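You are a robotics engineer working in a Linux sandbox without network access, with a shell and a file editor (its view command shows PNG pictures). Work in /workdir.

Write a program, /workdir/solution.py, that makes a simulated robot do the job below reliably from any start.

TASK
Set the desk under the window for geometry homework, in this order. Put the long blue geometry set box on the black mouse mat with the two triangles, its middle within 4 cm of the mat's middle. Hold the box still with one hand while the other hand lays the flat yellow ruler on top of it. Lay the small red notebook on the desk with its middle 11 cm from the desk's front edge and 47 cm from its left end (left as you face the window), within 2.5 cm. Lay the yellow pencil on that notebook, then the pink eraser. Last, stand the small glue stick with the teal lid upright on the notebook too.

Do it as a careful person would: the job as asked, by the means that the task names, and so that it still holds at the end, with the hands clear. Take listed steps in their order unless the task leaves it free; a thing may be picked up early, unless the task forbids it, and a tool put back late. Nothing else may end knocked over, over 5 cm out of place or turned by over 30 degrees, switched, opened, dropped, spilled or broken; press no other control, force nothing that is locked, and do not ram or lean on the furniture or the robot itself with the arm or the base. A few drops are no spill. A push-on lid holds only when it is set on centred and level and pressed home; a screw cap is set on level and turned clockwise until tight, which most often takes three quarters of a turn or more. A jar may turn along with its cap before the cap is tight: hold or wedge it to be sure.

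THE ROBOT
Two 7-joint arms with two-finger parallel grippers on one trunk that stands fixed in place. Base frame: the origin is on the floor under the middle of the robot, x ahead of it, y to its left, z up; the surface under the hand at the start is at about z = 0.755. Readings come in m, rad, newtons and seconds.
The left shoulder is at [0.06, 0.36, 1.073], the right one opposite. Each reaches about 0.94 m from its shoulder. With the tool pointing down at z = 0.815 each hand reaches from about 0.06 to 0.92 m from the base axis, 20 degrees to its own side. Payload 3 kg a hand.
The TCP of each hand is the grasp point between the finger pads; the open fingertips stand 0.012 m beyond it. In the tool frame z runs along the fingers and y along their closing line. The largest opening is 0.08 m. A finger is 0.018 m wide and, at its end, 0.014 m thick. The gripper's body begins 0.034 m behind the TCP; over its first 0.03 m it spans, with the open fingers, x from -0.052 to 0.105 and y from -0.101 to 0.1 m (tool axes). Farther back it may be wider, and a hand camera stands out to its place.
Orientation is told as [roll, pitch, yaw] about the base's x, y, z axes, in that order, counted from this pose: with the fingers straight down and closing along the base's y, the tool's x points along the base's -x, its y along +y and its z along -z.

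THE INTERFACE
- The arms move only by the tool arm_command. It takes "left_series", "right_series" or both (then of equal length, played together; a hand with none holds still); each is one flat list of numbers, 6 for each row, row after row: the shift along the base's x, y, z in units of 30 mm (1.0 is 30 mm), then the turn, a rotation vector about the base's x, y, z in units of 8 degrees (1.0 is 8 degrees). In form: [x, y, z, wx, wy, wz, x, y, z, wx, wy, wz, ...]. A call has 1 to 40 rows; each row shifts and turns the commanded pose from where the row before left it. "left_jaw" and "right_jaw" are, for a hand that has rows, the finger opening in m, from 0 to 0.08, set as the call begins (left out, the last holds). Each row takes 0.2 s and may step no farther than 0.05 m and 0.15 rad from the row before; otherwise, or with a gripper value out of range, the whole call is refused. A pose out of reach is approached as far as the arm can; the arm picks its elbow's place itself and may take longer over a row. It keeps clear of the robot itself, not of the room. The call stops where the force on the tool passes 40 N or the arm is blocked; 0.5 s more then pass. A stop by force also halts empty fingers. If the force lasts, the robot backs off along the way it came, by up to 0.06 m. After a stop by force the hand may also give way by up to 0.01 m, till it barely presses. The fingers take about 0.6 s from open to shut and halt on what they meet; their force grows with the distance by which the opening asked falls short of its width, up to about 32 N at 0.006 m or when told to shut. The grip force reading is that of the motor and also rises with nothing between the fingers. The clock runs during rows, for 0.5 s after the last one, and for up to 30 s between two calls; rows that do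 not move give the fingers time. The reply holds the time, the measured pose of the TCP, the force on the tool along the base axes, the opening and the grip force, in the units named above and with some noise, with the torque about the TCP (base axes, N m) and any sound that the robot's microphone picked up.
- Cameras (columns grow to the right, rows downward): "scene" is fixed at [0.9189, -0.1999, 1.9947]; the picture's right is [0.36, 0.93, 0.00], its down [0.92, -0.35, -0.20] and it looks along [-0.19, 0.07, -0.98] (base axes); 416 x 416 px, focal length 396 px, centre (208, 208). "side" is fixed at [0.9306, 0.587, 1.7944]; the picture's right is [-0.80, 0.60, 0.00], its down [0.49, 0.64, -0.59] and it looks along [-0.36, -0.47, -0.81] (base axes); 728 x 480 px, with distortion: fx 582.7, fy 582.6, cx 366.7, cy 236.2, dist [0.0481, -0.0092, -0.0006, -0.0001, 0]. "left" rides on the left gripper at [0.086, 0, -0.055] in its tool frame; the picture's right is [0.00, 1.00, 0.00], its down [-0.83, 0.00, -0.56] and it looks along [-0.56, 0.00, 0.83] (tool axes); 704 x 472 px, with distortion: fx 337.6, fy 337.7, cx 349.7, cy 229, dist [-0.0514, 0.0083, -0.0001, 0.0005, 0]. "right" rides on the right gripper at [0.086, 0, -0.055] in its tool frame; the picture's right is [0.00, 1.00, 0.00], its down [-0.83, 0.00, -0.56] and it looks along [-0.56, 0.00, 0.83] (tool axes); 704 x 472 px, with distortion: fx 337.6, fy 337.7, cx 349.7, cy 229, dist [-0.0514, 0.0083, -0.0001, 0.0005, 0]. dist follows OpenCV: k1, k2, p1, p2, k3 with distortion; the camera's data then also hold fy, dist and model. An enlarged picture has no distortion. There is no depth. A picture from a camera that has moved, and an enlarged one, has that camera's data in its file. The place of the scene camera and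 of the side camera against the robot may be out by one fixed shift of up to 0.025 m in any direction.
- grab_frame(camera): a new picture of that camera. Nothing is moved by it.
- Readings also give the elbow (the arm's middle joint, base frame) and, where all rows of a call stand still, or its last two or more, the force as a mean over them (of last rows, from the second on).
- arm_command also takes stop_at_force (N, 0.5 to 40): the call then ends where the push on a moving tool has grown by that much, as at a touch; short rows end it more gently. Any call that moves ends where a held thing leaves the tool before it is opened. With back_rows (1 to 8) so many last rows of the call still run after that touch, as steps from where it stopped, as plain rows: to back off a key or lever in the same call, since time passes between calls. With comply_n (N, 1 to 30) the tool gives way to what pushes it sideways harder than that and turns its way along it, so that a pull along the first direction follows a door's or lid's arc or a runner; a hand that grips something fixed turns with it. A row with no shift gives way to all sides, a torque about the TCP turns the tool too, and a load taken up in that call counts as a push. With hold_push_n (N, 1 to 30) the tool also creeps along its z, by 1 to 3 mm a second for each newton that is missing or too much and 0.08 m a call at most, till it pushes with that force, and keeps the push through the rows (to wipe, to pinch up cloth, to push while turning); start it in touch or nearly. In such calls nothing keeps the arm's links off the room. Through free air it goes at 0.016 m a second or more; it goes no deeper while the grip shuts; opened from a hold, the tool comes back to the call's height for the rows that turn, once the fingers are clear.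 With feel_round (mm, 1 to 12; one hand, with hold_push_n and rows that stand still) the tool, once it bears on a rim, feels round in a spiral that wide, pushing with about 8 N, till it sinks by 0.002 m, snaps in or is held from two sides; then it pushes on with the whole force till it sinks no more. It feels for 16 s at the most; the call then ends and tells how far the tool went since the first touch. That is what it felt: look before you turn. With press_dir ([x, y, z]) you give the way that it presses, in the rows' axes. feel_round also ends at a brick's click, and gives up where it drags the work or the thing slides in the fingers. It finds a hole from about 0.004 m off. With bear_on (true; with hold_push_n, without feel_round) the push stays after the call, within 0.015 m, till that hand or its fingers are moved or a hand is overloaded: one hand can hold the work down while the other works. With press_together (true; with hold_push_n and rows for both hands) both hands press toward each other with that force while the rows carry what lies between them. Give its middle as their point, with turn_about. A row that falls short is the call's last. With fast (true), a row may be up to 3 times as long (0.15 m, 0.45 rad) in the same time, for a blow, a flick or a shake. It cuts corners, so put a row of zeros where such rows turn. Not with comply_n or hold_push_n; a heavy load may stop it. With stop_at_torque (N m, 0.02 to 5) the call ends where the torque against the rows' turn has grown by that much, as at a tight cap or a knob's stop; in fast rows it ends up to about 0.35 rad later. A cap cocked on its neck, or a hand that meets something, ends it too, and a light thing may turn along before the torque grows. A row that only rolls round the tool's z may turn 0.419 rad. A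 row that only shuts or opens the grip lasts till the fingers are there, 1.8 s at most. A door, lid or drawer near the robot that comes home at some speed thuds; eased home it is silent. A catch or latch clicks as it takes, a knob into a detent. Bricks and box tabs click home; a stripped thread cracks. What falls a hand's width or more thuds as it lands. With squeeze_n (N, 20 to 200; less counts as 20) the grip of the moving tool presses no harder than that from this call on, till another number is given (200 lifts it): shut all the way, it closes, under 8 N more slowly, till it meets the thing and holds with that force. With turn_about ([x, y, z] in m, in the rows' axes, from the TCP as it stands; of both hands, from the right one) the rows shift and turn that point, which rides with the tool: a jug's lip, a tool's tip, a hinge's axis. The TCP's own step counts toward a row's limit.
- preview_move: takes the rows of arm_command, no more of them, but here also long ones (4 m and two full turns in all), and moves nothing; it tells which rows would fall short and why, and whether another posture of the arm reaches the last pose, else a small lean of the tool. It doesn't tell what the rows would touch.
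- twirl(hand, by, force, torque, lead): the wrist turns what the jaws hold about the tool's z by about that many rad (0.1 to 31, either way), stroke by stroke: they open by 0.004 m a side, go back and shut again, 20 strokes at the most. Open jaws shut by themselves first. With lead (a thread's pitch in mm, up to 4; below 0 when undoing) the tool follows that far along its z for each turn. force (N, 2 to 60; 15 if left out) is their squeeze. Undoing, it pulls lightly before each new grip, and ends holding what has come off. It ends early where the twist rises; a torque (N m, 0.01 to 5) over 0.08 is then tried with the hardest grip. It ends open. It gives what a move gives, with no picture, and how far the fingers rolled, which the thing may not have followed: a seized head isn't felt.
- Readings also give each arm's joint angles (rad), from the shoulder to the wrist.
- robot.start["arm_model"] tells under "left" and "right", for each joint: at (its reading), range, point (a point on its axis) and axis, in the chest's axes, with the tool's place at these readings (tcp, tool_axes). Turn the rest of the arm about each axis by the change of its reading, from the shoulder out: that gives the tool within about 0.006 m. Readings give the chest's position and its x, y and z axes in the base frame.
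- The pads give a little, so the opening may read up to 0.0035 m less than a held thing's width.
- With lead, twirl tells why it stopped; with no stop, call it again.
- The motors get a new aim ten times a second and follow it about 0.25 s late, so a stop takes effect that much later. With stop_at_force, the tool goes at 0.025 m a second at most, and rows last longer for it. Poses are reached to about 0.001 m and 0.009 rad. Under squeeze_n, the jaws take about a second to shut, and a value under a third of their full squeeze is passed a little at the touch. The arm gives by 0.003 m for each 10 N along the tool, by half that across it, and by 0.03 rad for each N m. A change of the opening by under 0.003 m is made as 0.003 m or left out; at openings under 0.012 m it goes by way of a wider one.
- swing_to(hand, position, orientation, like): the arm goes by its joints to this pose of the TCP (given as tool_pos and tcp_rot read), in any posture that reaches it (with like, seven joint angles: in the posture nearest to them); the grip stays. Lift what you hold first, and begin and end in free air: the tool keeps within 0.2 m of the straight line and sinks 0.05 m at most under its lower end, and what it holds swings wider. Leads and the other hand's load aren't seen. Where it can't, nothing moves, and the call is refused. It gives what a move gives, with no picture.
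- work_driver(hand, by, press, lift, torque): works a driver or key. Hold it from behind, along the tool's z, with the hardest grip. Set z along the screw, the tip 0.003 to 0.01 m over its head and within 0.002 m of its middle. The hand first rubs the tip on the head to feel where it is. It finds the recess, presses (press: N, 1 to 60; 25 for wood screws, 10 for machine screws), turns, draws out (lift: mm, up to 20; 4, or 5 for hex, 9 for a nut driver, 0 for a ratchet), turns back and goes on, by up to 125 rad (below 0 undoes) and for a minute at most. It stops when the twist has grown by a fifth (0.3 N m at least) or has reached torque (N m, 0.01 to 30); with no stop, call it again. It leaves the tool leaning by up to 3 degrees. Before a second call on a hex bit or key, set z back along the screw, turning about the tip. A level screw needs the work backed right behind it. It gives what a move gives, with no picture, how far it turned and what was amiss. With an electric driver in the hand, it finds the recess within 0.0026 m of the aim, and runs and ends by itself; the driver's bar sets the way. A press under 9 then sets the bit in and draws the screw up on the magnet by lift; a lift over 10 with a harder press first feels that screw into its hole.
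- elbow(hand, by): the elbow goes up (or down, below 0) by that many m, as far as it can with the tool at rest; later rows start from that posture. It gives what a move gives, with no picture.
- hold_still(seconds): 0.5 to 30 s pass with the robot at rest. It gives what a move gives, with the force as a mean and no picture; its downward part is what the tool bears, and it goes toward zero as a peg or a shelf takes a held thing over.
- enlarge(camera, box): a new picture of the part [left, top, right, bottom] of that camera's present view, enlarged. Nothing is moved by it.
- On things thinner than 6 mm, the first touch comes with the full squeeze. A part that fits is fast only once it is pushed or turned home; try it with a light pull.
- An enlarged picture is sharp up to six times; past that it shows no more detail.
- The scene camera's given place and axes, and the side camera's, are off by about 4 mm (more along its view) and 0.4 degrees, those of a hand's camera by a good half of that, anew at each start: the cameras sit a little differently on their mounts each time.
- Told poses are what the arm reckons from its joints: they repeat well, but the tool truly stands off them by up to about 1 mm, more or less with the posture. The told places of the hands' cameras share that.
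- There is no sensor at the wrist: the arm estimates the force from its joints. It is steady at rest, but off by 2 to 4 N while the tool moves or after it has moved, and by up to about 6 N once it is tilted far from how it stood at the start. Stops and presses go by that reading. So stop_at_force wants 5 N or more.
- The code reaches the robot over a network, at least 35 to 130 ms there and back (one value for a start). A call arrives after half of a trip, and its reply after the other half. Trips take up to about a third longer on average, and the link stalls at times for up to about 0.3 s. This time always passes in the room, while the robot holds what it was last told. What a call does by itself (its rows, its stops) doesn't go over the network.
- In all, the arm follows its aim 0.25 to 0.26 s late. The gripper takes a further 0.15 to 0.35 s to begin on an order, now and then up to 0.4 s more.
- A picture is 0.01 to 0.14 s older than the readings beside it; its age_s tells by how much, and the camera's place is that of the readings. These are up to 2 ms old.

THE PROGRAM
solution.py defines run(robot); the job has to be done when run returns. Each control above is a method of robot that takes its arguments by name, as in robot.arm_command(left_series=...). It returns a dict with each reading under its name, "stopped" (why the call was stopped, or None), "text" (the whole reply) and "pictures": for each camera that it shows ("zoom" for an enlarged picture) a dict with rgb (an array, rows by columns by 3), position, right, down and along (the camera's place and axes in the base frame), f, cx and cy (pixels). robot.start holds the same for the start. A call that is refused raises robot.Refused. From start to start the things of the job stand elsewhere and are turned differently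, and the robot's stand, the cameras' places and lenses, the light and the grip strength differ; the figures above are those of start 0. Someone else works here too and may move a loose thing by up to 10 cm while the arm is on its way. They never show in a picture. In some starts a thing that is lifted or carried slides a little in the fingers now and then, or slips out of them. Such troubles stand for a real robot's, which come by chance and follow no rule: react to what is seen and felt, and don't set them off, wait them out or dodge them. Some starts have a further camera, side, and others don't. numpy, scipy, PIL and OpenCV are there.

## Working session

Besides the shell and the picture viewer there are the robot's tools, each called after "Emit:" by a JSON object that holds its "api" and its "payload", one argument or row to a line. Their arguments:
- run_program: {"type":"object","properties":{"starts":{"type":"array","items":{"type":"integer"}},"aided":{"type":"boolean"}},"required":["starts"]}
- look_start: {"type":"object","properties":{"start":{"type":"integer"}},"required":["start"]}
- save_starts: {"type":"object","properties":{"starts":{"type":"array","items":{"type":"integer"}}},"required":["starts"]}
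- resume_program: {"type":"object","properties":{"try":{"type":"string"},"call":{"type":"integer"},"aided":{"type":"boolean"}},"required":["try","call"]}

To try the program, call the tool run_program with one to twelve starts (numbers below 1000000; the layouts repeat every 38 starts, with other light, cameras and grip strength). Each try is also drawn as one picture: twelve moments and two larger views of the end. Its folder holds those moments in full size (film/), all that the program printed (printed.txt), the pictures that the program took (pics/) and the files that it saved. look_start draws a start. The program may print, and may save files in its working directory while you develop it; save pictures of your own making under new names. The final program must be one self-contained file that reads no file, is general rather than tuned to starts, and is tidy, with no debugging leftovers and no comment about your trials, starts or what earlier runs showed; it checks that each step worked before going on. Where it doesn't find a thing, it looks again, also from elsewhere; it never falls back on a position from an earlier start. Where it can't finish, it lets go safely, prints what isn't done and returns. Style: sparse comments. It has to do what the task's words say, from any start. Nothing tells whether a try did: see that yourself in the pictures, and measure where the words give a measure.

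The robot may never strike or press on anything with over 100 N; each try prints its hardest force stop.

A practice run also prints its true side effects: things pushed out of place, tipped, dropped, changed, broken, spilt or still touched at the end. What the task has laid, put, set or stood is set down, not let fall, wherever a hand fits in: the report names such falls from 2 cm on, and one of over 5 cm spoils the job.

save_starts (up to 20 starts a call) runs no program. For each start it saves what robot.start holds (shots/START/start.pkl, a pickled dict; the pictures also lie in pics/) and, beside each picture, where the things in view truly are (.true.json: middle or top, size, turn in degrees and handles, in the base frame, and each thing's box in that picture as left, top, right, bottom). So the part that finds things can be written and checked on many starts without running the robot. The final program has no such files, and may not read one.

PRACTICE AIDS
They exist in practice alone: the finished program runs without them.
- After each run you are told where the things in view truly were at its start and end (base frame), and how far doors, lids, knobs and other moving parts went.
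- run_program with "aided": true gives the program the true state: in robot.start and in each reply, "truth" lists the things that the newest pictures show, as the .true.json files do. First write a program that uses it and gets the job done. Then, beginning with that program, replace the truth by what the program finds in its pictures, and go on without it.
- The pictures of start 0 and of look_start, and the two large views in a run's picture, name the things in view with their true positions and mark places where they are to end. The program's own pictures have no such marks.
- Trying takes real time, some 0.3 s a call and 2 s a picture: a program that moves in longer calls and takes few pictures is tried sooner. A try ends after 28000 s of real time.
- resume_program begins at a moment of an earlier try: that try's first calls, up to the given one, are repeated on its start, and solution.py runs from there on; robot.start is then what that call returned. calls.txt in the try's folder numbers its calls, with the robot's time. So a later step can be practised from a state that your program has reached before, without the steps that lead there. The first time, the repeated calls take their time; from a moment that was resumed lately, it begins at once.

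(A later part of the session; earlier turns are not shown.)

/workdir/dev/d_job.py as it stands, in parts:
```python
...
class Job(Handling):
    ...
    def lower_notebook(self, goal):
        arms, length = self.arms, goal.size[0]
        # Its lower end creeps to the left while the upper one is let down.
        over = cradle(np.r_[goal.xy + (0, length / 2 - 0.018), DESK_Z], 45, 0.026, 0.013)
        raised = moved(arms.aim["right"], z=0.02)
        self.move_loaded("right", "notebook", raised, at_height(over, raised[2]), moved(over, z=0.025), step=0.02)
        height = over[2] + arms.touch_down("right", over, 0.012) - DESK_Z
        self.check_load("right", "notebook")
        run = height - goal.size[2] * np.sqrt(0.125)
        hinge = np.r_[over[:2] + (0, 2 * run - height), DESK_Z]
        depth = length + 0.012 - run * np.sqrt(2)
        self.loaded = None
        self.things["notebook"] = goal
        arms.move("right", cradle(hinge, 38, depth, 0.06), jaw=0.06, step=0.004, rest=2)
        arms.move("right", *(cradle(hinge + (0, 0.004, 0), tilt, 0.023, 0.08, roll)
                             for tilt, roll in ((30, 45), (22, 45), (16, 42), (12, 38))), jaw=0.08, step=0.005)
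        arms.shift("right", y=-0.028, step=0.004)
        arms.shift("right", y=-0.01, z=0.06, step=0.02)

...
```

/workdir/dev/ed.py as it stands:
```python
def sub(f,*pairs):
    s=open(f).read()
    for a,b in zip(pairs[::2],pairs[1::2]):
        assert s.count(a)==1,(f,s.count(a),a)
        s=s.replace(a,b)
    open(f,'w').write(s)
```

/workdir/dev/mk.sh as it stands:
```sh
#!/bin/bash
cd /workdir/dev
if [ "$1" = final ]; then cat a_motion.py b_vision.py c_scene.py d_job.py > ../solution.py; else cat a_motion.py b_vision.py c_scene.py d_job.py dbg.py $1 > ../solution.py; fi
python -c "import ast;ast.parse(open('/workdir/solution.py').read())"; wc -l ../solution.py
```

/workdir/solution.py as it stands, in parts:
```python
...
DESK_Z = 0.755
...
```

Emit:
{"api": "run_program", "payload": {
  "starts": [2025,13,21,33,18],
  "aided": true
}}

```text
start 2025: the program ran to its end; ended at 106 s after 41 calls; force stops 0; side effects: none; picture: runs/042_start2025/film.png
truly, at the start (base frame, m): geometry set box middle [0.6, -0.31, 0.797], turned -90.0 degrees; mouse mat middle [0.72, -0.07, 0.756], turned -90.0 degrees; ruler middle [0.57, -0.078, 0.756], turned 113.0 degrees; notebook middle [0.56, 0.368, 0.81], turned 1.0 degrees; window desk top [0.74, -0.05, 0.755], turned -90.0 degrees; pencil middle [0.519, -0.317, 0.758], turned -98.0 degrees; big pink eraser middle [0.573, -0.53, 0.764], turned 62.0 degrees; glue stick middle [0.66, 0.13, 0.78], turned -90.0 degrees; glue stick lid middle [0.66, 0.13, 0.812], turned -90.0 degrees; workbook middle [0.599, 0.363, 0.798], turned -83.0 degrees; earphone case middle [0.67, 0.365, 0.828], turned -85.0 degrees; workbook middle [0.597, 0.367, 0.789], turned -84.0 degrees; workbook middle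 [0.602, 0.362, 0.781], turned -90.0 degrees; workbook middle [0.6, 0.366, 0.774], turned -86.0 degrees; workbook middle [0.603, 0.365, 0.767], turned -86.0 degrees; workbook middle [0.602, 0.363, 0.759], turned -83.0 degrees
truly, at the end (base frame, m): geometry set box middle [0.6, -0.31, 0.797], turned -90.0 degrees; mouse mat middle [0.72, -0.07, 0.756], turned -90.0 degrees; ruler middle [0.568, -0.106, 0.756], turned 113.0 degrees; notebook middle [0.546, 0.07, 0.762], turned 0.0 degrees; window desk top [0.74, -0.05, 0.755], turned -90.0 degrees; pencil middle [0.519, -0.317, 0.758], turned -98.0 degrees; big pink eraser middle [0.573, -0.53, 0.764], turned 62.0 degrees; glue stick middle [0.66, 0.13, 0.78], turned -90.0 degrees; glue stick lid middle [0.66, 0.13, 0.812], turned -90.0 degrees; pen middle [0.5, -0.51, 0.759], turned -90.0 degrees; workbook middle [0.599, 0.362, 0.798], turned -83.0 degrees; workbook middle [0.597, 0.367, 0.789], turned -84.0 degrees; earphone case middle [0.67, 0.364, 0.828], turned -85.0 degrees; workbook middle [0.602, 0.362, 0.781], turned -90.0 degrees; workbook middle [0.6, 0.366, 0.774], turned -86.0 degrees; workbook middle [0.603, 0.365, 0.767], turned -86.0 degrees
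truly, parts that move: desk lamp head turns from 0 (shut) to 50 (open) degrees: 0.1 at the start, 0.1 to 0.1 on the way, 0.1 at the end; hand fan rotor turns from 0 (shut) to 360 (open) degrees: -0 at the start, -0 to -0 on the way, -0 at the end
laid off [1. 6.] 90

start 13: the program ran to its end; ended at 91 s after 35 calls; force stops 0; side effects: none; picture: runs/042_start13/film.png
truly, at the start (base frame, m): geometry set box middle [0.741, -0.391, 0.797], turned -151.0 degrees; mouse mat middle [0.77, -0.12, 0.756], turned -90.0 degrees; ruler middle [0.536, -0.059, 0.756], turned -105.0 degrees; notebook middle [0.61, 0.318, 0.81], turned 1.0 degrees; window desk top [0.79, -0.1, 0.755], turned -90.0 degrees; pencil middle [0.551, -0.216, 0.758], turned -5.0 degrees; big pink eraser middle [0.521, -0.285, 0.764], turned -1.0 degrees; glue stick middle [0.71, 0.08, 0.78], turned -90.0 degrees; workbook middle [0.649, 0.313, 0.798], turned -83.0 degrees; workbook middle [0.647, 0.317, 0.789], turned -84.0 degrees; workbook middle [0.652, 0.312, 0.781], turned -90.0 degrees; workbook middle [0.65, 0.316, 0.774], turned -86.0 degrees; glue stick lid middle [0.71, 0.08, 0.812], turned -90.0 degrees; earphone case middle [0.72, 0.315, 0.828], turned -85.0 degrees; workbook middle [0.653, 0.315, 0.767], turned -86.0 degrees; workbook middle [0.652, 0.313, 0.759], turned -83.0 degrees
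truly, at the end (base frame, m): geometry set box middle [0.741, -0.391, 0.797], turned -151.0 degrees; mouse mat middle [0.77, -0.12, 0.756], turned -90.0 degrees; ruler middle [0.536, -0.059, 0.756], turned -105.0 degrees; notebook middle [0.595, 0.021, 0.764], turned 0.0 degrees; window desk top [0.79, -0.1, 0.755], turned -90.0 degrees; pencil middle [0.551, -0.216, 0.758], turned -5.0 degrees; big pink eraser middle [0.521, -0.285, 0.764], turned -1.0 degrees; glue stick middle [0.71, 0.08, 0.78], turned -90.0 degrees; glue stick lid middle [0.71, 0.08, 0.812], turned -90.0 degrees; workbook middle [0.649, 0.312, 0.798], turned -83.0 degrees; pen middle [0.55, -0.56, 0.759], turned -90.0 degrees; workbook middle [0.647, 0.317, 0.789], turned -84.0 degrees; earphone case middle [0.72, 0.315, 0.828], turned -85.0 degrees; workbook middle [0.652, 0.312, 0.781], turned -90.0 degrees; workbook middle [0.65, 0.316, 0.774], turned -86.0 degrees; workbook middle [0.653, 0.315, 0.767], turned -86.0 degrees
truly, parts that move: desk lamp head turns from 0 (shut) to 50 (open) degrees: 0.1 at the start, 0.1 to 0.1 on the way, 0.1 at the end; monitor power key slides from 0 (shut) to 2 (open) mm: -0 at the start, -0 to -0 on the way, -0 at the end; hand fan rotor turns from 0 (shut) to 360 (open) degrees: -0 at the start, -0 to -0 on the way, -0 at the end
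laid off [1. 6.] 91

start 21: the program ran to its end; ended at 93 s after 35 calls; force stops 0; side effects: none; picture: runs/042_start21/film.png
truly, at the start (base frame, m): geometry set box middle [0.651, -0.495, 0.797], turned 108.0 degrees; mouse mat middle [0.72, -0.07, 0.756], turned -90.0 degrees; ruler middle [0.491, 0.059, 0.756], turned 79.0 degrees; notebook middle [0.56, 0.368, 0.81], turned 1.0 degrees; window desk top [0.74, -0.05, 0.755], turned -90.0 degrees; pencil middle [0.538, -0.124, 0.758], turned -142.0 degrees; big pink eraser middle [0.721, -0.269, 0.764], turned 89.0 degrees; glue stick middle [0.66, 0.13, 0.78], turned -90.0 degrees; glue stick lid middle [0.66, 0.13, 0.812], turned -90.0 degrees; earphone case middle [0.67, 0.365, 0.828], turned -85.0 degrees; desk lamp head middle [0.895, 0.112, 1.247], turned to 0.1 degrees (shut 0.0, open 50.0); workbook middle [0.599, 0.363, 0.798], turned -83.0 degrees; workbook middle [0.597, 0.367, 0.789], turned -84.0 degrees; workbook middle [0.602, 0.362, 0.781], turned -90.0 degrees; workbook middle [0.6, 0.366, 0.774], turned -86.0 degrees; workbook middle [0.603, 0.365, 0.767], turned -86.0 degrees
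truly, at the end (base frame, m): geometry set box middle [0.651, -0.495, 0.797], turned 108.0 degrees; mouse mat middle [0.72, -0.07, 0.756], turned -90.0 degrees; ruler middle [0.491, 0.06, 0.756], turned 80.0 degrees; notebook middle [0.547, 0.074, 0.764], turned -1.0 degrees; window desk top [0.74, -0.05, 0.755], turned -90.0 degrees; pencil middle [0.538, -0.124, 0.758], turned -142.0 degrees; big pink eraser middle [0.721, -0.269, 0.764], turned 89.0 degrees; glue stick middle [0.66, 0.13, 0.78], turned -90.0 degrees; glue stick lid middle [0.66, 0.13, 0.812], turned -90.0 degrees; pen middle [0.5, -0.51, 0.759], turned -90.0 degrees; workbook middle [0.599, 0.362, 0.798], turned -83.0 degrees; workbook middle [0.597, 0.367, 0.789], turned -84.0 degrees; earphone case middle [0.67, 0.365, 0.828], turned -85.0 degrees; workbook middle [0.602, 0.362, 0.781], turned -90.0 degrees; workbook middle [0.6, 0.366, 0.774], turned -86.0 degrees; workbook middle [0.603, 0.365, 0.767], turned -86.0 degrees
truly, parts that move: desk lamp head turns from 0 (shut) to 50 (open) degrees: 0.1 at the start, 0.1 to 0.1 on the way, 0.1 at the end; hand fan rotor turns from 0 (shut) to 360 (open) degrees: -0 at the start, -0 to -0 on the way, -0 at the end
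laid off [4. 9.] 89

start 33: the program ran to its end; ended at 94 s after 37 calls; force stops 0; side effects: none; picture: runs/042_start33/film.png
truly, at the start (base frame, m): geometry set box middle [0.661, -0.308, 0.797], turned -6.0 degrees; mouse mat middle [0.82, -0.07, 0.756], turned -90.0 degrees; ruler middle [0.598, 0.106, 0.756], turned 172.0 degrees; notebook middle [0.66, 0.368, 0.81], turned 1.0 degrees; window desk top [0.84, -0.05, 0.755], turned -90.0 degrees; pencil middle [0.651, -0.17, 0.758], turned 88.0 degrees; big pink eraser middle [0.695, -0.539, 0.764], turned 159.0 degrees; glue stick middle [0.76, 0.13, 0.78], turned -90.0 degrees; glue stick lid middle [0.76, 0.13, 0.812], turned -90.0 degrees; workbook middle [0.699, 0.363, 0.798], turned -83.0 degrees; workbook middle [0.697, 0.367, 0.789], turned -84.0 degrees; workbook middle [0.702, 0.362, 0.781], turned -90.0 degrees; workbook middle [0.7, 0.366, 0.774], turned -86.0 degrees; earphone case middle [0.77, 0.365, 0.828], turned -85.0 degrees; workbook middle [0.703, 0.365, 0.767], turned -86.0 degrees; workbook middle [0.702, 0.363, 0.759], turned -83.0 degrees
truly, at the end (base frame, m): geometry set box middle [0.661, -0.308, 0.797], turned -6.0 degrees; mouse mat middle [0.82, -0.07, 0.756], turned -90.0 degrees; ruler middle [0.598, 0.106, 0.756], turned 172.0 degrees; notebook middle [0.643, 0.074, 0.764], turned -1.0 degrees; window desk top [0.84, -0.05, 0.755], turned -90.0 degrees; pencil middle [0.651, -0.17, 0.758], turned 88.0 degrees; big pink eraser middle [0.695, -0.539, 0.764], turned 159.0 degrees; glue stick middle [0.76, 0.13, 0.78], turned -90.0 degrees; glue stick lid middle [0.76, 0.13, 0.812], turned -90.0 degrees; workbook middle [0.699, 0.362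, 0.798], turned -83.0 degrees; workbook middle [0.697, 0.367, 0.789], turned -84.0 degrees; earphone case middle [0.77, 0.365, 0.828], turned -85.0 degrees; workbook middle [0.702, 0.362, 0.781], turned -90.0 degrees; workbook middle [0.7, 0.366, 0.774], turned -86.0 degrees; workbook middle [0.703, 0.365, 0.767], turned -86.0 degrees; workbook middle [0.702, 0.363, 0.759], turned -83.0 degrees
truly, parts that move: desk lamp head turns from 0 (shut) to 50 (open) degrees: 0.1 at the start, 0.1 to 0.1 on the way, 0.1 at the end; monitor power key slides from 0 (shut) to 2 (open) mm: -0 at the start, -0 to -0 on the way, -0 at the end
laid off [-1. 10.] 89

start 18: the program ran to its end; ended at 109 s after 41 calls; force stops 0; side effects: none; picture: runs/042_start18/film.png
truly, at the start (base frame, m): geometry set box middle [0.517, -0.35, 0.797], turned 16.0 degrees; mouse mat middle [0.72, -0.12, 0.756], turned -90.0 degrees; ruler middle [0.511, -0.126, 0.756], turned 100.0 degrees; notebook middle [0.56, 0.318, 0.81], turned 1.0 degrees; window desk top [0.74, -0.1, 0.755], turned -90.0 degrees; pencil middle [0.721, -0.348, 0.758], turned 147.0 degrees; big pink eraser middle [0.613, -0.594, 0.764], turned -119.0 degrees; glue stick middle [0.66, 0.08, 0.78], turned -90.0 degrees; workbook middle [0.599, 0.313, 0.798], turned -83.0 degrees; earphone case middle [0.67, 0.315, 0.828], turned -85.0 degrees; glue stick lid middle [0.66, 0.08, 0.812], turned -90.0 degrees; workbook middle [0.597, 0.317, 0.789], turned -84.0 degrees; workbook middle [0.602, 0.312, 0.781], turned -90.0 degrees; workbook middle [0.6, 0.316, 0.774], turned -86.0 degrees; workbook middle [0.603, 0.315, 0.767], turned -86.0 degrees; pen middle [0.5, -0.56, 0.759],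 turned -90.0 degrees
truly, at the end (base frame, m): geometry set box middle [0.517, -0.35, 0.797], turned 16.0 degrees; mouse mat middle [0.72, -0.12, 0.756], turned -90.0 degrees; ruler middle [0.511, -0.126, 0.756], turned 100.0 degrees; notebook middle [0.546, 0.012, 0.763], turned 0.0 degrees; window desk top [0.74, -0.1, 0.755], turned -90.0 degrees; pencil middle [0.721, -0.348, 0.758], turned 147.0 degrees; big pink eraser middle [0.613, -0.594, 0.764], turned -119.0 degrees; glue stick middle [0.66, 0.08, 0.78], turned -90.0 degrees; glue stick lid middle [0.66, 0.08, 0.812], turned -90.0 degrees; pen middle [0.5, -0.56, 0.759], turned -90.0 degrees; workbook middle [0.599, 0.312, 0.798], turned -83.0 degrees; workbook middle [0.597, 0.317, 0.789], turned -84.0 degrees; workbook middle [0.602, 0.312, 0.781], turned -90.0 degrees; earphone case middle [0.671, 0.314, 0.828], turned -85.0 degrees; workbook middle [0.601, 0.316, 0.774], turned -86.0 degrees; workbook middle [0.603, 0.315, 0.767], turned -86.0 degrees
truly, parts that move: desk lamp head turns from 0 (shut) to 50 (open) degrees: 0.1 at the start, 0.1 to 0.1 on the way, 0.1 at the end; monitor power key slides from 0 (shut) to 2 (open) mm: -0 at the start, -0 to -0 on the way, -0 at the end; hand fan rotor turns from 0 (shut) to 360 (open) degrees: -0 at the start, -0 to -0 on the way, -0 at the end
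laid off [ 0. -2.] 90
```

```bash
cd /workdir; for s in 2025 13 21 33 18; do echo $s; grep -E "scoop|clasp|lower_notebook|!!" runs/042_start$s/log.txt | grep -v travel | cut -c1-175; done
```

```text
2025
  74.1    lay_notebook/scoop right [0.5687, 0.2377, 0.8137] [45.0, 0.0, 0.0] F [-1.2, 0.6, 1.4] w 0.08 0.0 
  77.3    lay_notebook/scoop right [0.5686, 0.2669, 0.8971] [45.0, 0.0, 0.0] F [0.5, 0.8, 0.6] w 0.08 0.1 
  82.4    clasp/jaws right [0.5688, 0.2677, 0.8971] [45.0, 0.0, 0.0] F [1.0, 1.1, 1.2] w 0.0133 17.8 
  86.4    lower_notebook/move_loaded right [0.5457, 0.0335, 0.8724] [45.0, 0.0, 0.0] F [1.7, 1.5, 2.0] w 0.0133 17.6 
  90.0    lower_notebook/touch_down right [0.5465, 0.0329, 0.8483] [46.0, 0.0, 0.0] F [1.3, 0.5, 2.0] w 0.0133 17.4  STOP row 15 (right hand): touch; the commanded pose now  e
  91.4    lay_notebook/lower_notebook right [0.5462, 0.0392, 0.8523] [45.0, 0.0, 0.0] F [1.0, 1.5, 0.3] w 0.06 0.1 
  94.6    lay_notebook/lower_notebook right [0.546, 0.0243, 0.8008] [38.0, 0.0, 0.0] F [1.1, 1.5, 3.7] w 0.0798 0.0 
  96.7    lay_notebook/lower_notebook right [0.546, -0.0033, 0.8007] [38.0, 0.0, 0.0] F [0.6, 2.5, 2.6] w 0.0795 0.1 
  98.2    lay_notebook/lower_notebook right [0.5461, -0.014, 0.8598] [38.0, 0.0, 0.0] F [2.1, -0.4, 0.3] w 0.08 0.0 
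 105.6 !! laid off [1. 6.] 90
13
  58.9    lay_notebook/scoop right [0.6203, 0.1858, 0.8145] [45.0, 0.0, 0.0] F [-1.1, -1.2, 1.0] w 0.08 0.1 
  62.0    lay_notebook/scoop right [0.6203, 0.2147, 0.8977] [45.0, 0.0, 0.0] F [-0.7, -1.9, -0.8] w 0.08 0.1 
  67.0    clasp/jaws right [0.6204, 0.2149, 0.8972] [45.0, 0.0, 0.0] F [-0.4, -1.6, 0.1] w 0.0134 18.3 
  70.9    lower_notebook/move_loaded right [0.5973, -0.018, 0.8732] [45.0, 0.0, 0.0] F [-0.5, 0.3, 2.0] w 0.0134 17.6 
  74.6    lower_notebook/touch_down right [0.5968, -0.0186, 0.8488] [45.0, 0.0, 0.0] F [-0.8, 0.3, 2.2] w 0.0134 17.6  STOP row 16 (right hand): touch; the commanded pose now 
  76.5    lay_notebook/lower_notebook right [0.5973, -0.0124, 0.8525] [45.0, 0.0, 0.0] F [-1.3, -0.3, 1.9] w 0.0604 0.1 
  79.8    lay_notebook/lower_notebook right [0.5975, -0.0265, 0.7995] [38.0, 0.0, -0.0] F [0.5, 0.6, 1.1] w 0.08 0.0 
  81.9    lay_notebook/lower_notebook right [0.597, -0.0542, 0.7995] [38.0, 0.0, -0.0] F [0.3, 1.6, 1.2] w 0.08 0.1 
  83.3    lay_notebook/lower_notebook right [0.5975, -0.0652, 0.859] [38.0, 0.0, -0.0] F [-0.6, 0.2, 0.2] w 0.08 0.0 
  90.9 !! laid off [1. 6.] 91
21
  61.8    lay_notebook/scoop right [0.5718, 0.2365, 0.8145] [45.0, 0.0, 0.0] F [-0.6, -0.5, 1.4] w 0.08 0.0 
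  65.0    lay_notebook/scoop right [0.572, 0.2655, 0.8972] [45.0, 0.0, 0.0] F [-0.4, 0.0, 0.5] w 0.08 0.1 
  70.0    clasp/jaws right [0.5721, 0.2653, 0.897] [45.0, 0.0, 0.0] F [-0.7, 0.5, 1.4] w 0.0134 18.2 
  74.0    lower_notebook/move_loaded right [0.5482, 0.0312, 0.8734] [45.0, -0.0, 0.0] F [-0.9, -0.3, 0.3] w 0.0134 17.8 
  77.3    lower_notebook/touch_down right [0.5482, 0.0308, 0.8504] [46.0, 0.0, 0.0] F [-0.6, -0.4, 1.4] w 0.0133 17.5  STOP row 13 (right hand): touch; the commanded pose now 
  78.7    lay_notebook/lower_notebook right [0.5483, 0.0364, 0.8545] [45.0, 0.0, 0.0] F [-0.8, -0.9, 0.1] w 0.0599 0.5 
  81.9    lay_notebook/lower_notebook right [0.5479, 0.0241, 0.8001] [38.0, 0.0, 0.0] F [-1.1, 0.6, 2.0] w 0.08 0.0 
  83.9    lay_notebook/lower_notebook right [0.5478, -0.0041, 0.7996] [38.0, 0.0, 0.0] F [-0.3, 0.0, 0.5] w 0.08 0.1 
  85.4    lay_notebook/lower_notebook right [0.5479, -0.0148, 0.8598] [38.0, 0.0, 0.0] F [-0.3, 0.2, 0.6] w 0.08 0.0 
  92.7 !! laid off [4. 9.] 89
33
  63.2    lay_notebook/scoop right [0.6697, 0.2315, 0.8142] [45.0, -0.0, 0.0] F [-0.5, -1.6, -1.1] w 0.08 0.0 
  66.4    lay_notebook/scoop right [0.6706, 0.2609, 0.8972] [45.0, -0.0, 0.0] F [-0.9, -3.8, -2.5] w 0.08 0.0 
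  72.0    clasp/jaws right [0.6703, 0.2612, 0.898] [45.0, -0.0, 0.0] F [-0.9, -2.3, -0.4] w 0.0135 21.7 
  75.9    lower_notebook/move_loaded right [0.6476, 0.0281, 0.8736] [45.0, -0.0, 0.0] F [-0.4, -0.6, -1.6] w 0.0135 21.4 
  78.6    lower_notebook/touch_down right [0.6479, 0.0277, 0.8535] [46.0, -0.0, 0.0] F [1.5, -1.1, -0.7] w 0.0133 20.9  STOP row 11 (right hand): touch; the commanded pose now
  80.0    lay_notebook/lower_notebook right [0.6462, 0.0338, 0.8578] [45.0, -0.0, 0.0] F [0.3, -2.6, -1.8] w 0.0599 0.4 
  83.3    lay_notebook/lower_notebook right [0.6457, 0.0237, 0.7998] [38.0, -0.0, 0.0] F [-0.6, 0.2, -0.6] w 0.08 0.1 
  85.3    lay_notebook/lower_notebook right [0.6455, -0.0041, 0.7998] [38.0, -0.0, 0.0] F [0.4, -1.3, -0.4] w 0.08 0.1 
  86.6    lay_notebook/lower_notebook right [0.646, -0.0139, 0.8602] [38.0, -0.0, 0.0] F [0.8, 0.6, 0.2] w 0.08 0.0 
  94.3 !! laid off [-1. 10.] 89
18
  75.8    lay_notebook/scoop right [0.5693, 0.1916, 0.8152] [45.0, 0.0, 0.0] F [-2.1, -2.2, 2.9] w 0.0801 0.1 
  79.1    lay_notebook/scoop right [0.569, 0.221, 0.8976] [45.0, 0.0, 0.0] F [-3.5, -2.7, 1.6] w 0.0801 0.1 
  83.7    clasp/jaws right [0.5687, 0.221, 0.8977] [45.0, 0.0, 0.0] F [-1.0, -4.2, 3.2] w 0.0134 20.4 
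  87.8    lower_notebook/move_loaded right [0.5454, -0.0157, 0.8735] [45.0, 0.0, 0.0] F [-0.1, -0.8, 2.3] w 0.0134 20.1 
  91.8    lower_notebook/touch_down right [0.5456, -0.0161, 0.8471] [46.0, 0.0, 0.0] F [-1.1, -3.9, 2.9] w 0.0134 20.6  STOP row 17 (right hand): touch; the commanded pose now
  93.8    lay_notebook/lower_notebook right [0.5453, -0.0099, 0.8516] [45.0, 0.0, 0.0] F [-1.5, -2.4, 1.2] w 0.0603 0.3 
  97.0    lay_notebook/lower_notebook right [0.5449, -0.0257, 0.7998] [38.0, 0.0, 0.0] F [-0.3, -3.2, 2.1] w 0.0801 0.1 
 100.0    lay_notebook/lower_notebook right [0.545, -0.0536, 0.8] [38.0, 0.0, 0.0] F [0.3, -0.9, 0.6] w 0.0801 0.1 
 101.5    lay_notebook/lower_notebook right [0.5455, -0.064, 0.8597] [38.0, 0.0, -0.0] F [-1.1, -2.1, 0.2] w 0.0801 0.1 
 108.8 !! laid off [ 0. -2.] 90
```

```bash
cd /workdir/dev; python - <<'EOF'
from ed import sub
sub('d_job.py', 'length / 2 - 0.018), DESK_Z]', 'length / 2 - 0.022), DESK_Z]')
EOF
./mk.sh final; cp ../solution.py final_v5.py; diff final_v4.py final_v5.py; awk 'length>120' ../solution.py | wc -l
```

```text
1137 ../solution.py
1007c1007
<         under = moved(cradle(hinge, 0, 0.024, 0.075), z=-0.004)
---
>         under = moved(cradle(hinge, 0, 0.03, 0.08), z=-0.004)
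1009c1009
<         arms.travel("right", moved(under, y=-0.04), jaw=0.075, step=0.03)
---
>         arms.travel("right", moved(under, y=-0.046), jaw=0.08, step=0.03)
1011,1012c1011,1012
<         arms.move("right", *(cradle(hinge, tilt, 0.026, 0.075) for tilt in range(0, 46, 3)), step=0.01)
<         arms.move("right", cradle(hinge, 45, 0.026, 0.013), step=0.003, jaw=0)
---
>         # The lower finger raises it the rest of the way to 45 degrees as the jaws shut.
>         arms.move("right", *(cradle(hinge, tilt, 0.034, 0.08) for tilt in range(0, 37, 3)), step=0.01)
1019c1019
<         over = cradle(np.r_[goal.xy + (0, length / 2 - 0.024), DESK_Z], 45, 0.026, 0.013)
---
>         over = cradle(np.r_[goal.xy + (0, length / 2 - 0.022), DESK_Z], 45, 0.026, 0.013)
0
```

Emit:
{"api": "run_program", "payload": {
  "starts": [2025,2014,1012]
}}

```text
start 2025: the program ran to its end; ended at 335 s after 129 calls; force stops 0; side effects: none; picture: runs/043_start2025/film.png
truly, at the start (base frame, m): geometry set box middle [0.6, -0.31, 0.797], turned -90.0 degrees; mouse mat middle [0.72, -0.07, 0.756], turned -90.0 degrees; ruler middle [0.57, -0.078, 0.756], turned 113.0 degrees; notebook middle [0.56, 0.368, 0.81], turned 1.0 degrees; window desk top [0.74, -0.05, 0.755], turned -90.0 degrees; pencil middle [0.519, -0.317, 0.758], turned -98.0 degrees; big pink eraser middle [0.573, -0.53, 0.764], turned 62.0 degrees; glue stick middle [0.66, 0.13, 0.78], turned -90.0 degrees; glue stick lid middle [0.66, 0.13, 0.812], turned -90.0 degrees; workbook middle [0.599, 0.363, 0.798], turned -83.0 degrees; earphone case middle [0.67, 0.365, 0.828], turned -85.0 degrees; workbook middle [0.597, 0.367, 0.789], turned -84.0 degrees; workbook middle [0.602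, 0.362, 0.781], turned -90.0 degrees; workbook middle [0.6, 0.366, 0.774], turned -86.0 degrees; workbook middle [0.603, 0.365, 0.767], turned -86.0 degrees; workbook middle [0.602, 0.363, 0.759], turned -83.0 degrees
truly, at the end (base frame, m): geometry set box middle [0.72, -0.069, 0.8], turned -90.0 degrees; mouse mat middle [0.72, -0.07, 0.756], turned -90.0 degrees; ruler middle [0.719, -0.105, 0.844], turned 90.0 degrees; notebook middle [0.544, 0.068, 0.762], turned 0.0 degrees; window desk top [0.74, -0.05, 0.755], turned -90.0 degrees; pencil middle [0.517, 0.062, 0.772], turned -90.0 degrees; big pink eraser middle [0.565, 0.043, 0.777], turned 91.0 degrees; glue stick middle [0.558, 0.103, 0.794], turned -94.0 degrees; pen middle [0.5, -0.51, 0.759], turned -90.0 degrees; workbook middle [0.599, 0.362, 0.798], turned -83.0 degrees; workbook middle [0.597, 0.367, 0.789], turned -84.0 degrees; workbook middle [0.602, 0.362, 0.781], turned -90.0 degrees; workbook middle [0.6, 0.366, 0.774], turned -86.0 degrees; workbook middle [0.603, 0.365, 0.767], turned -86.0 degrees; workbook middle [0.602, 0.363, 0.759], turned -83.0 degrees; earphone case middle [0.67, 0.364, 0.828], turned -85.0 degrees
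truly, parts that move: desk lamp head turns from 0 (shut) to 50 (open) degrees: 0.1 at the start, 0.1 to 0.1 on the way, 0.1 at the end; monitor power key slides from 0 (shut) to 2 (open) mm: -0 at the start, -0 to -0 on the way, -0 at the end; grey laptop lid turns from 0 (shut) to 110 (open) degrees: -0 at the start, -0 to -0 on the way, -0 at the end; desk lamp key slides from 0 (shut) to 2 (open) mm: -0 at the start, -0 to -0 on the way, -0 at the end
The desk is set.

start 2014: the program ran to its end; ended at 326 s after 131 calls; force stops 0; side effects: none; picture: runs/043_start2014/film.png
truly, at the start (base frame, m): geometry set box middle [0.634, -0.325, 0.797], turned -100.0 degrees; mouse mat middle [0.72, -0.07, 0.756], turned -90.0 degrees; ruler middle [0.482, -0.201, 0.756], turned 54.0 degrees; notebook middle [0.56, 0.368, 0.81], turned 1.0 degrees; window desk top [0.74, -0.05, 0.755], turned -90.0 degrees; pencil middle [0.57, -0.12, 0.758], turned -90.0 degrees; big pink eraser middle [0.755, -0.415, 0.764], turned 81.0 degrees; glue stick middle [0.66, 0.13, 0.78], turned -90.0 degrees; workbook middle [0.599, 0.363, 0.798], turned -83.0 degrees; earphone case middle [0.67, 0.365, 0.828], turned -85.0 degrees; workbook middle [0.597, 0.367, 0.789], turned -84.0 degrees; workbook middle [0.602, 0.362, 0.781], turned -90.0 degrees; glue stick lid middle [0.66, 0.13, 0.812], turned -90.0 degrees; workbook middle [0.6, 0.366, 0.774], turned -86.0 degrees; workbook middle [0.603, 0.365, 0.767], turned -86.0 degrees; workbook middle [0.602, 0.363, 0.759], turned -83.0 degrees
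truly, at the end (base frame, m): geometry set box middle [0.725, -0.068, 0.8], turned -90.0 degrees; mouse mat middle [0.72, -0.07, 0.756], turned -90.0 degrees; ruler middle [0.726, -0.094, 0.844], turned 90.0 degrees; notebook middle [0.544, 0.059, 0.762], turned 0.0 degrees; window desk top [0.74, -0.05, 0.755], turned -90.0 degrees; pencil middle [0.516, 0.054, 0.772], turned -90.0 degrees; big pink eraser middle [0.567, 0.033, 0.777], turned 90.0 degrees; glue stick middle [0.558, 0.097, 0.794], turned -99.0 degrees; pen middle [0.5, -0.51, 0.759], turned -90.0 degrees; workbook middle [0.599, 0.362, 0.798], turned -83.0 degrees; workbook middle [0.597, 0.367, 0.789], turned -84.0 degrees; workbook middle [0.602, 0.362, 0.781], turned -90.0 degrees; workbook middle [0.6, 0.366, 0.774], turned -86.0 degrees; workbook middle [0.603, 0.365, 0.767], turned -86.0 degrees; workbook middle [0.602, 0.363, 0.759], turned -83.0 degrees; earphone case middle [0.67, 0.365, 0.828], turned -85.0 degrees
truly, parts that move: desk lamp head turns from 0 (shut) to 50 (open) degrees: 0.1 at the start, 0.1 to 0.1 on the way, 0.1 at the end; monitor power key slides from 0 (shut) to 2 (open) mm: -0 at the start, -0 to -0 on the way, -0 at the end; grey laptop lid turns from 0 (shut) to 110 (open) degrees: -0 at the start, -0 to -0 on the way, -0 at the end; desk lamp key slides from 0 (shut) to 2 (open) mm: -0 at the start, -0 to -0 on the way, -0 at the end; hand fan rotor turns from 0 (shut) to 360 (open) degrees: -0 at the start, -0 to -0 on the way, -0 at the end
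The desk is set.

start 1012: the program ran to its end; ended at 375 s after 153 calls; force stops 0; side effects: none; picture: runs/043_start1012/film.png
truly, at the start (base frame, m): geometry set box middle [0.65, -0.26, 0.797], turned -90.0 degrees; mouse mat middle [0.77, -0.02, 0.756], turned -90.0 degrees; ruler middle [0.581, 0.111, 0.756], turned -133.0 degrees; notebook middle [0.61, 0.418, 0.81], turned 1.0 degrees; window desk top [0.79, 0.0, 0.755], turned -90.0 degrees; pencil middle [0.583, -0.249, 0.758], turned -105.0 degrees; big pink eraser middle [0.753, -0.401, 0.764], turned -173.0 degrees; glue stick middle [0.71, 0.18, 0.78], turned -90.0 degrees; workbook middle [0.649, 0.413, 0.798], turned -83.0 degrees; workbook middle [0.647, 0.417, 0.789], turned -84.0 degrees; workbook middle [0.652, 0.412, 0.781], turned -90.0 degrees; workbook middle [0.65, 0.416, 0.774], turned -86.0 degrees; glue stick lid middle [0.71, 0.18, 0.812], turned -90.0 degrees; workbook middle [0.653, 0.415, 0.767], turned -86.0 degrees; workbook middle [0.652, 0.413, 0.759], turned -83.0 degrees; earphone case middle [0.72, 0.415, 0.828], turned -85.0 degrees
truly, at the end (base frame, m): geometry set box middle [0.77, 0.009, 0.8], turned -90.0 degrees; mouse mat middle [0.784, 0.006, 0.756], turned -90.0 degrees; ruler middle [0.768, -0.016, 0.844], turned -91.0 degrees; notebook middle [0.591, 0.111, 0.762], turned 0.0 degrees; window desk top [0.79, 0.0, 0.755], turned -90.0 degrees; pencil middle [0.562, 0.101, 0.772], turned -90.0 degrees; big pink eraser middle [0.611, 0.081, 0.777], turned -90.0 degrees; glue stick middle [0.603, 0.143, 0.794], turned -103.0 degrees; pen middle [0.55, -0.46, 0.759], turned -90.0 degrees; workbook middle [0.649, 0.412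, 0.798], turned -83.0 degrees; workbook middle [0.647, 0.417, 0.789], turned -84.0 degrees; workbook middle [0.652, 0.412, 0.781], turned -90.0 degrees; workbook middle [0.65, 0.416, 0.774], turned -86.0 degrees; workbook middle [0.653, 0.415, 0.767], turned -86.0 degrees; workbook middle [0.652, 0.413, 0.759], turned -83.0 degrees; earphone case middle [0.72, 0.414, 0.828], turned -85.0 degrees
truly, parts that move: desk lamp head turns from 0 (shut) to 50 (open) degrees: 0.1 at the start, 0.1 to 0.1 on the way, 0.1 at the end; monitor power key slides from 0 (shut) to 2 (open) mm: -0 at the start, -0 to -0 on the way, -0 at the end; grey laptop lid turns from 0 (shut) to 110 (open) degrees: -0 at the start, -0 to -0 on the way, -0 at the end; desk lamp key slides from 0 (shut) to 2 (open) mm: -0 at the start, -0 to -0 on the way, -0 at the end
Trying again: the ruler slipped out.
The desk is set.
```

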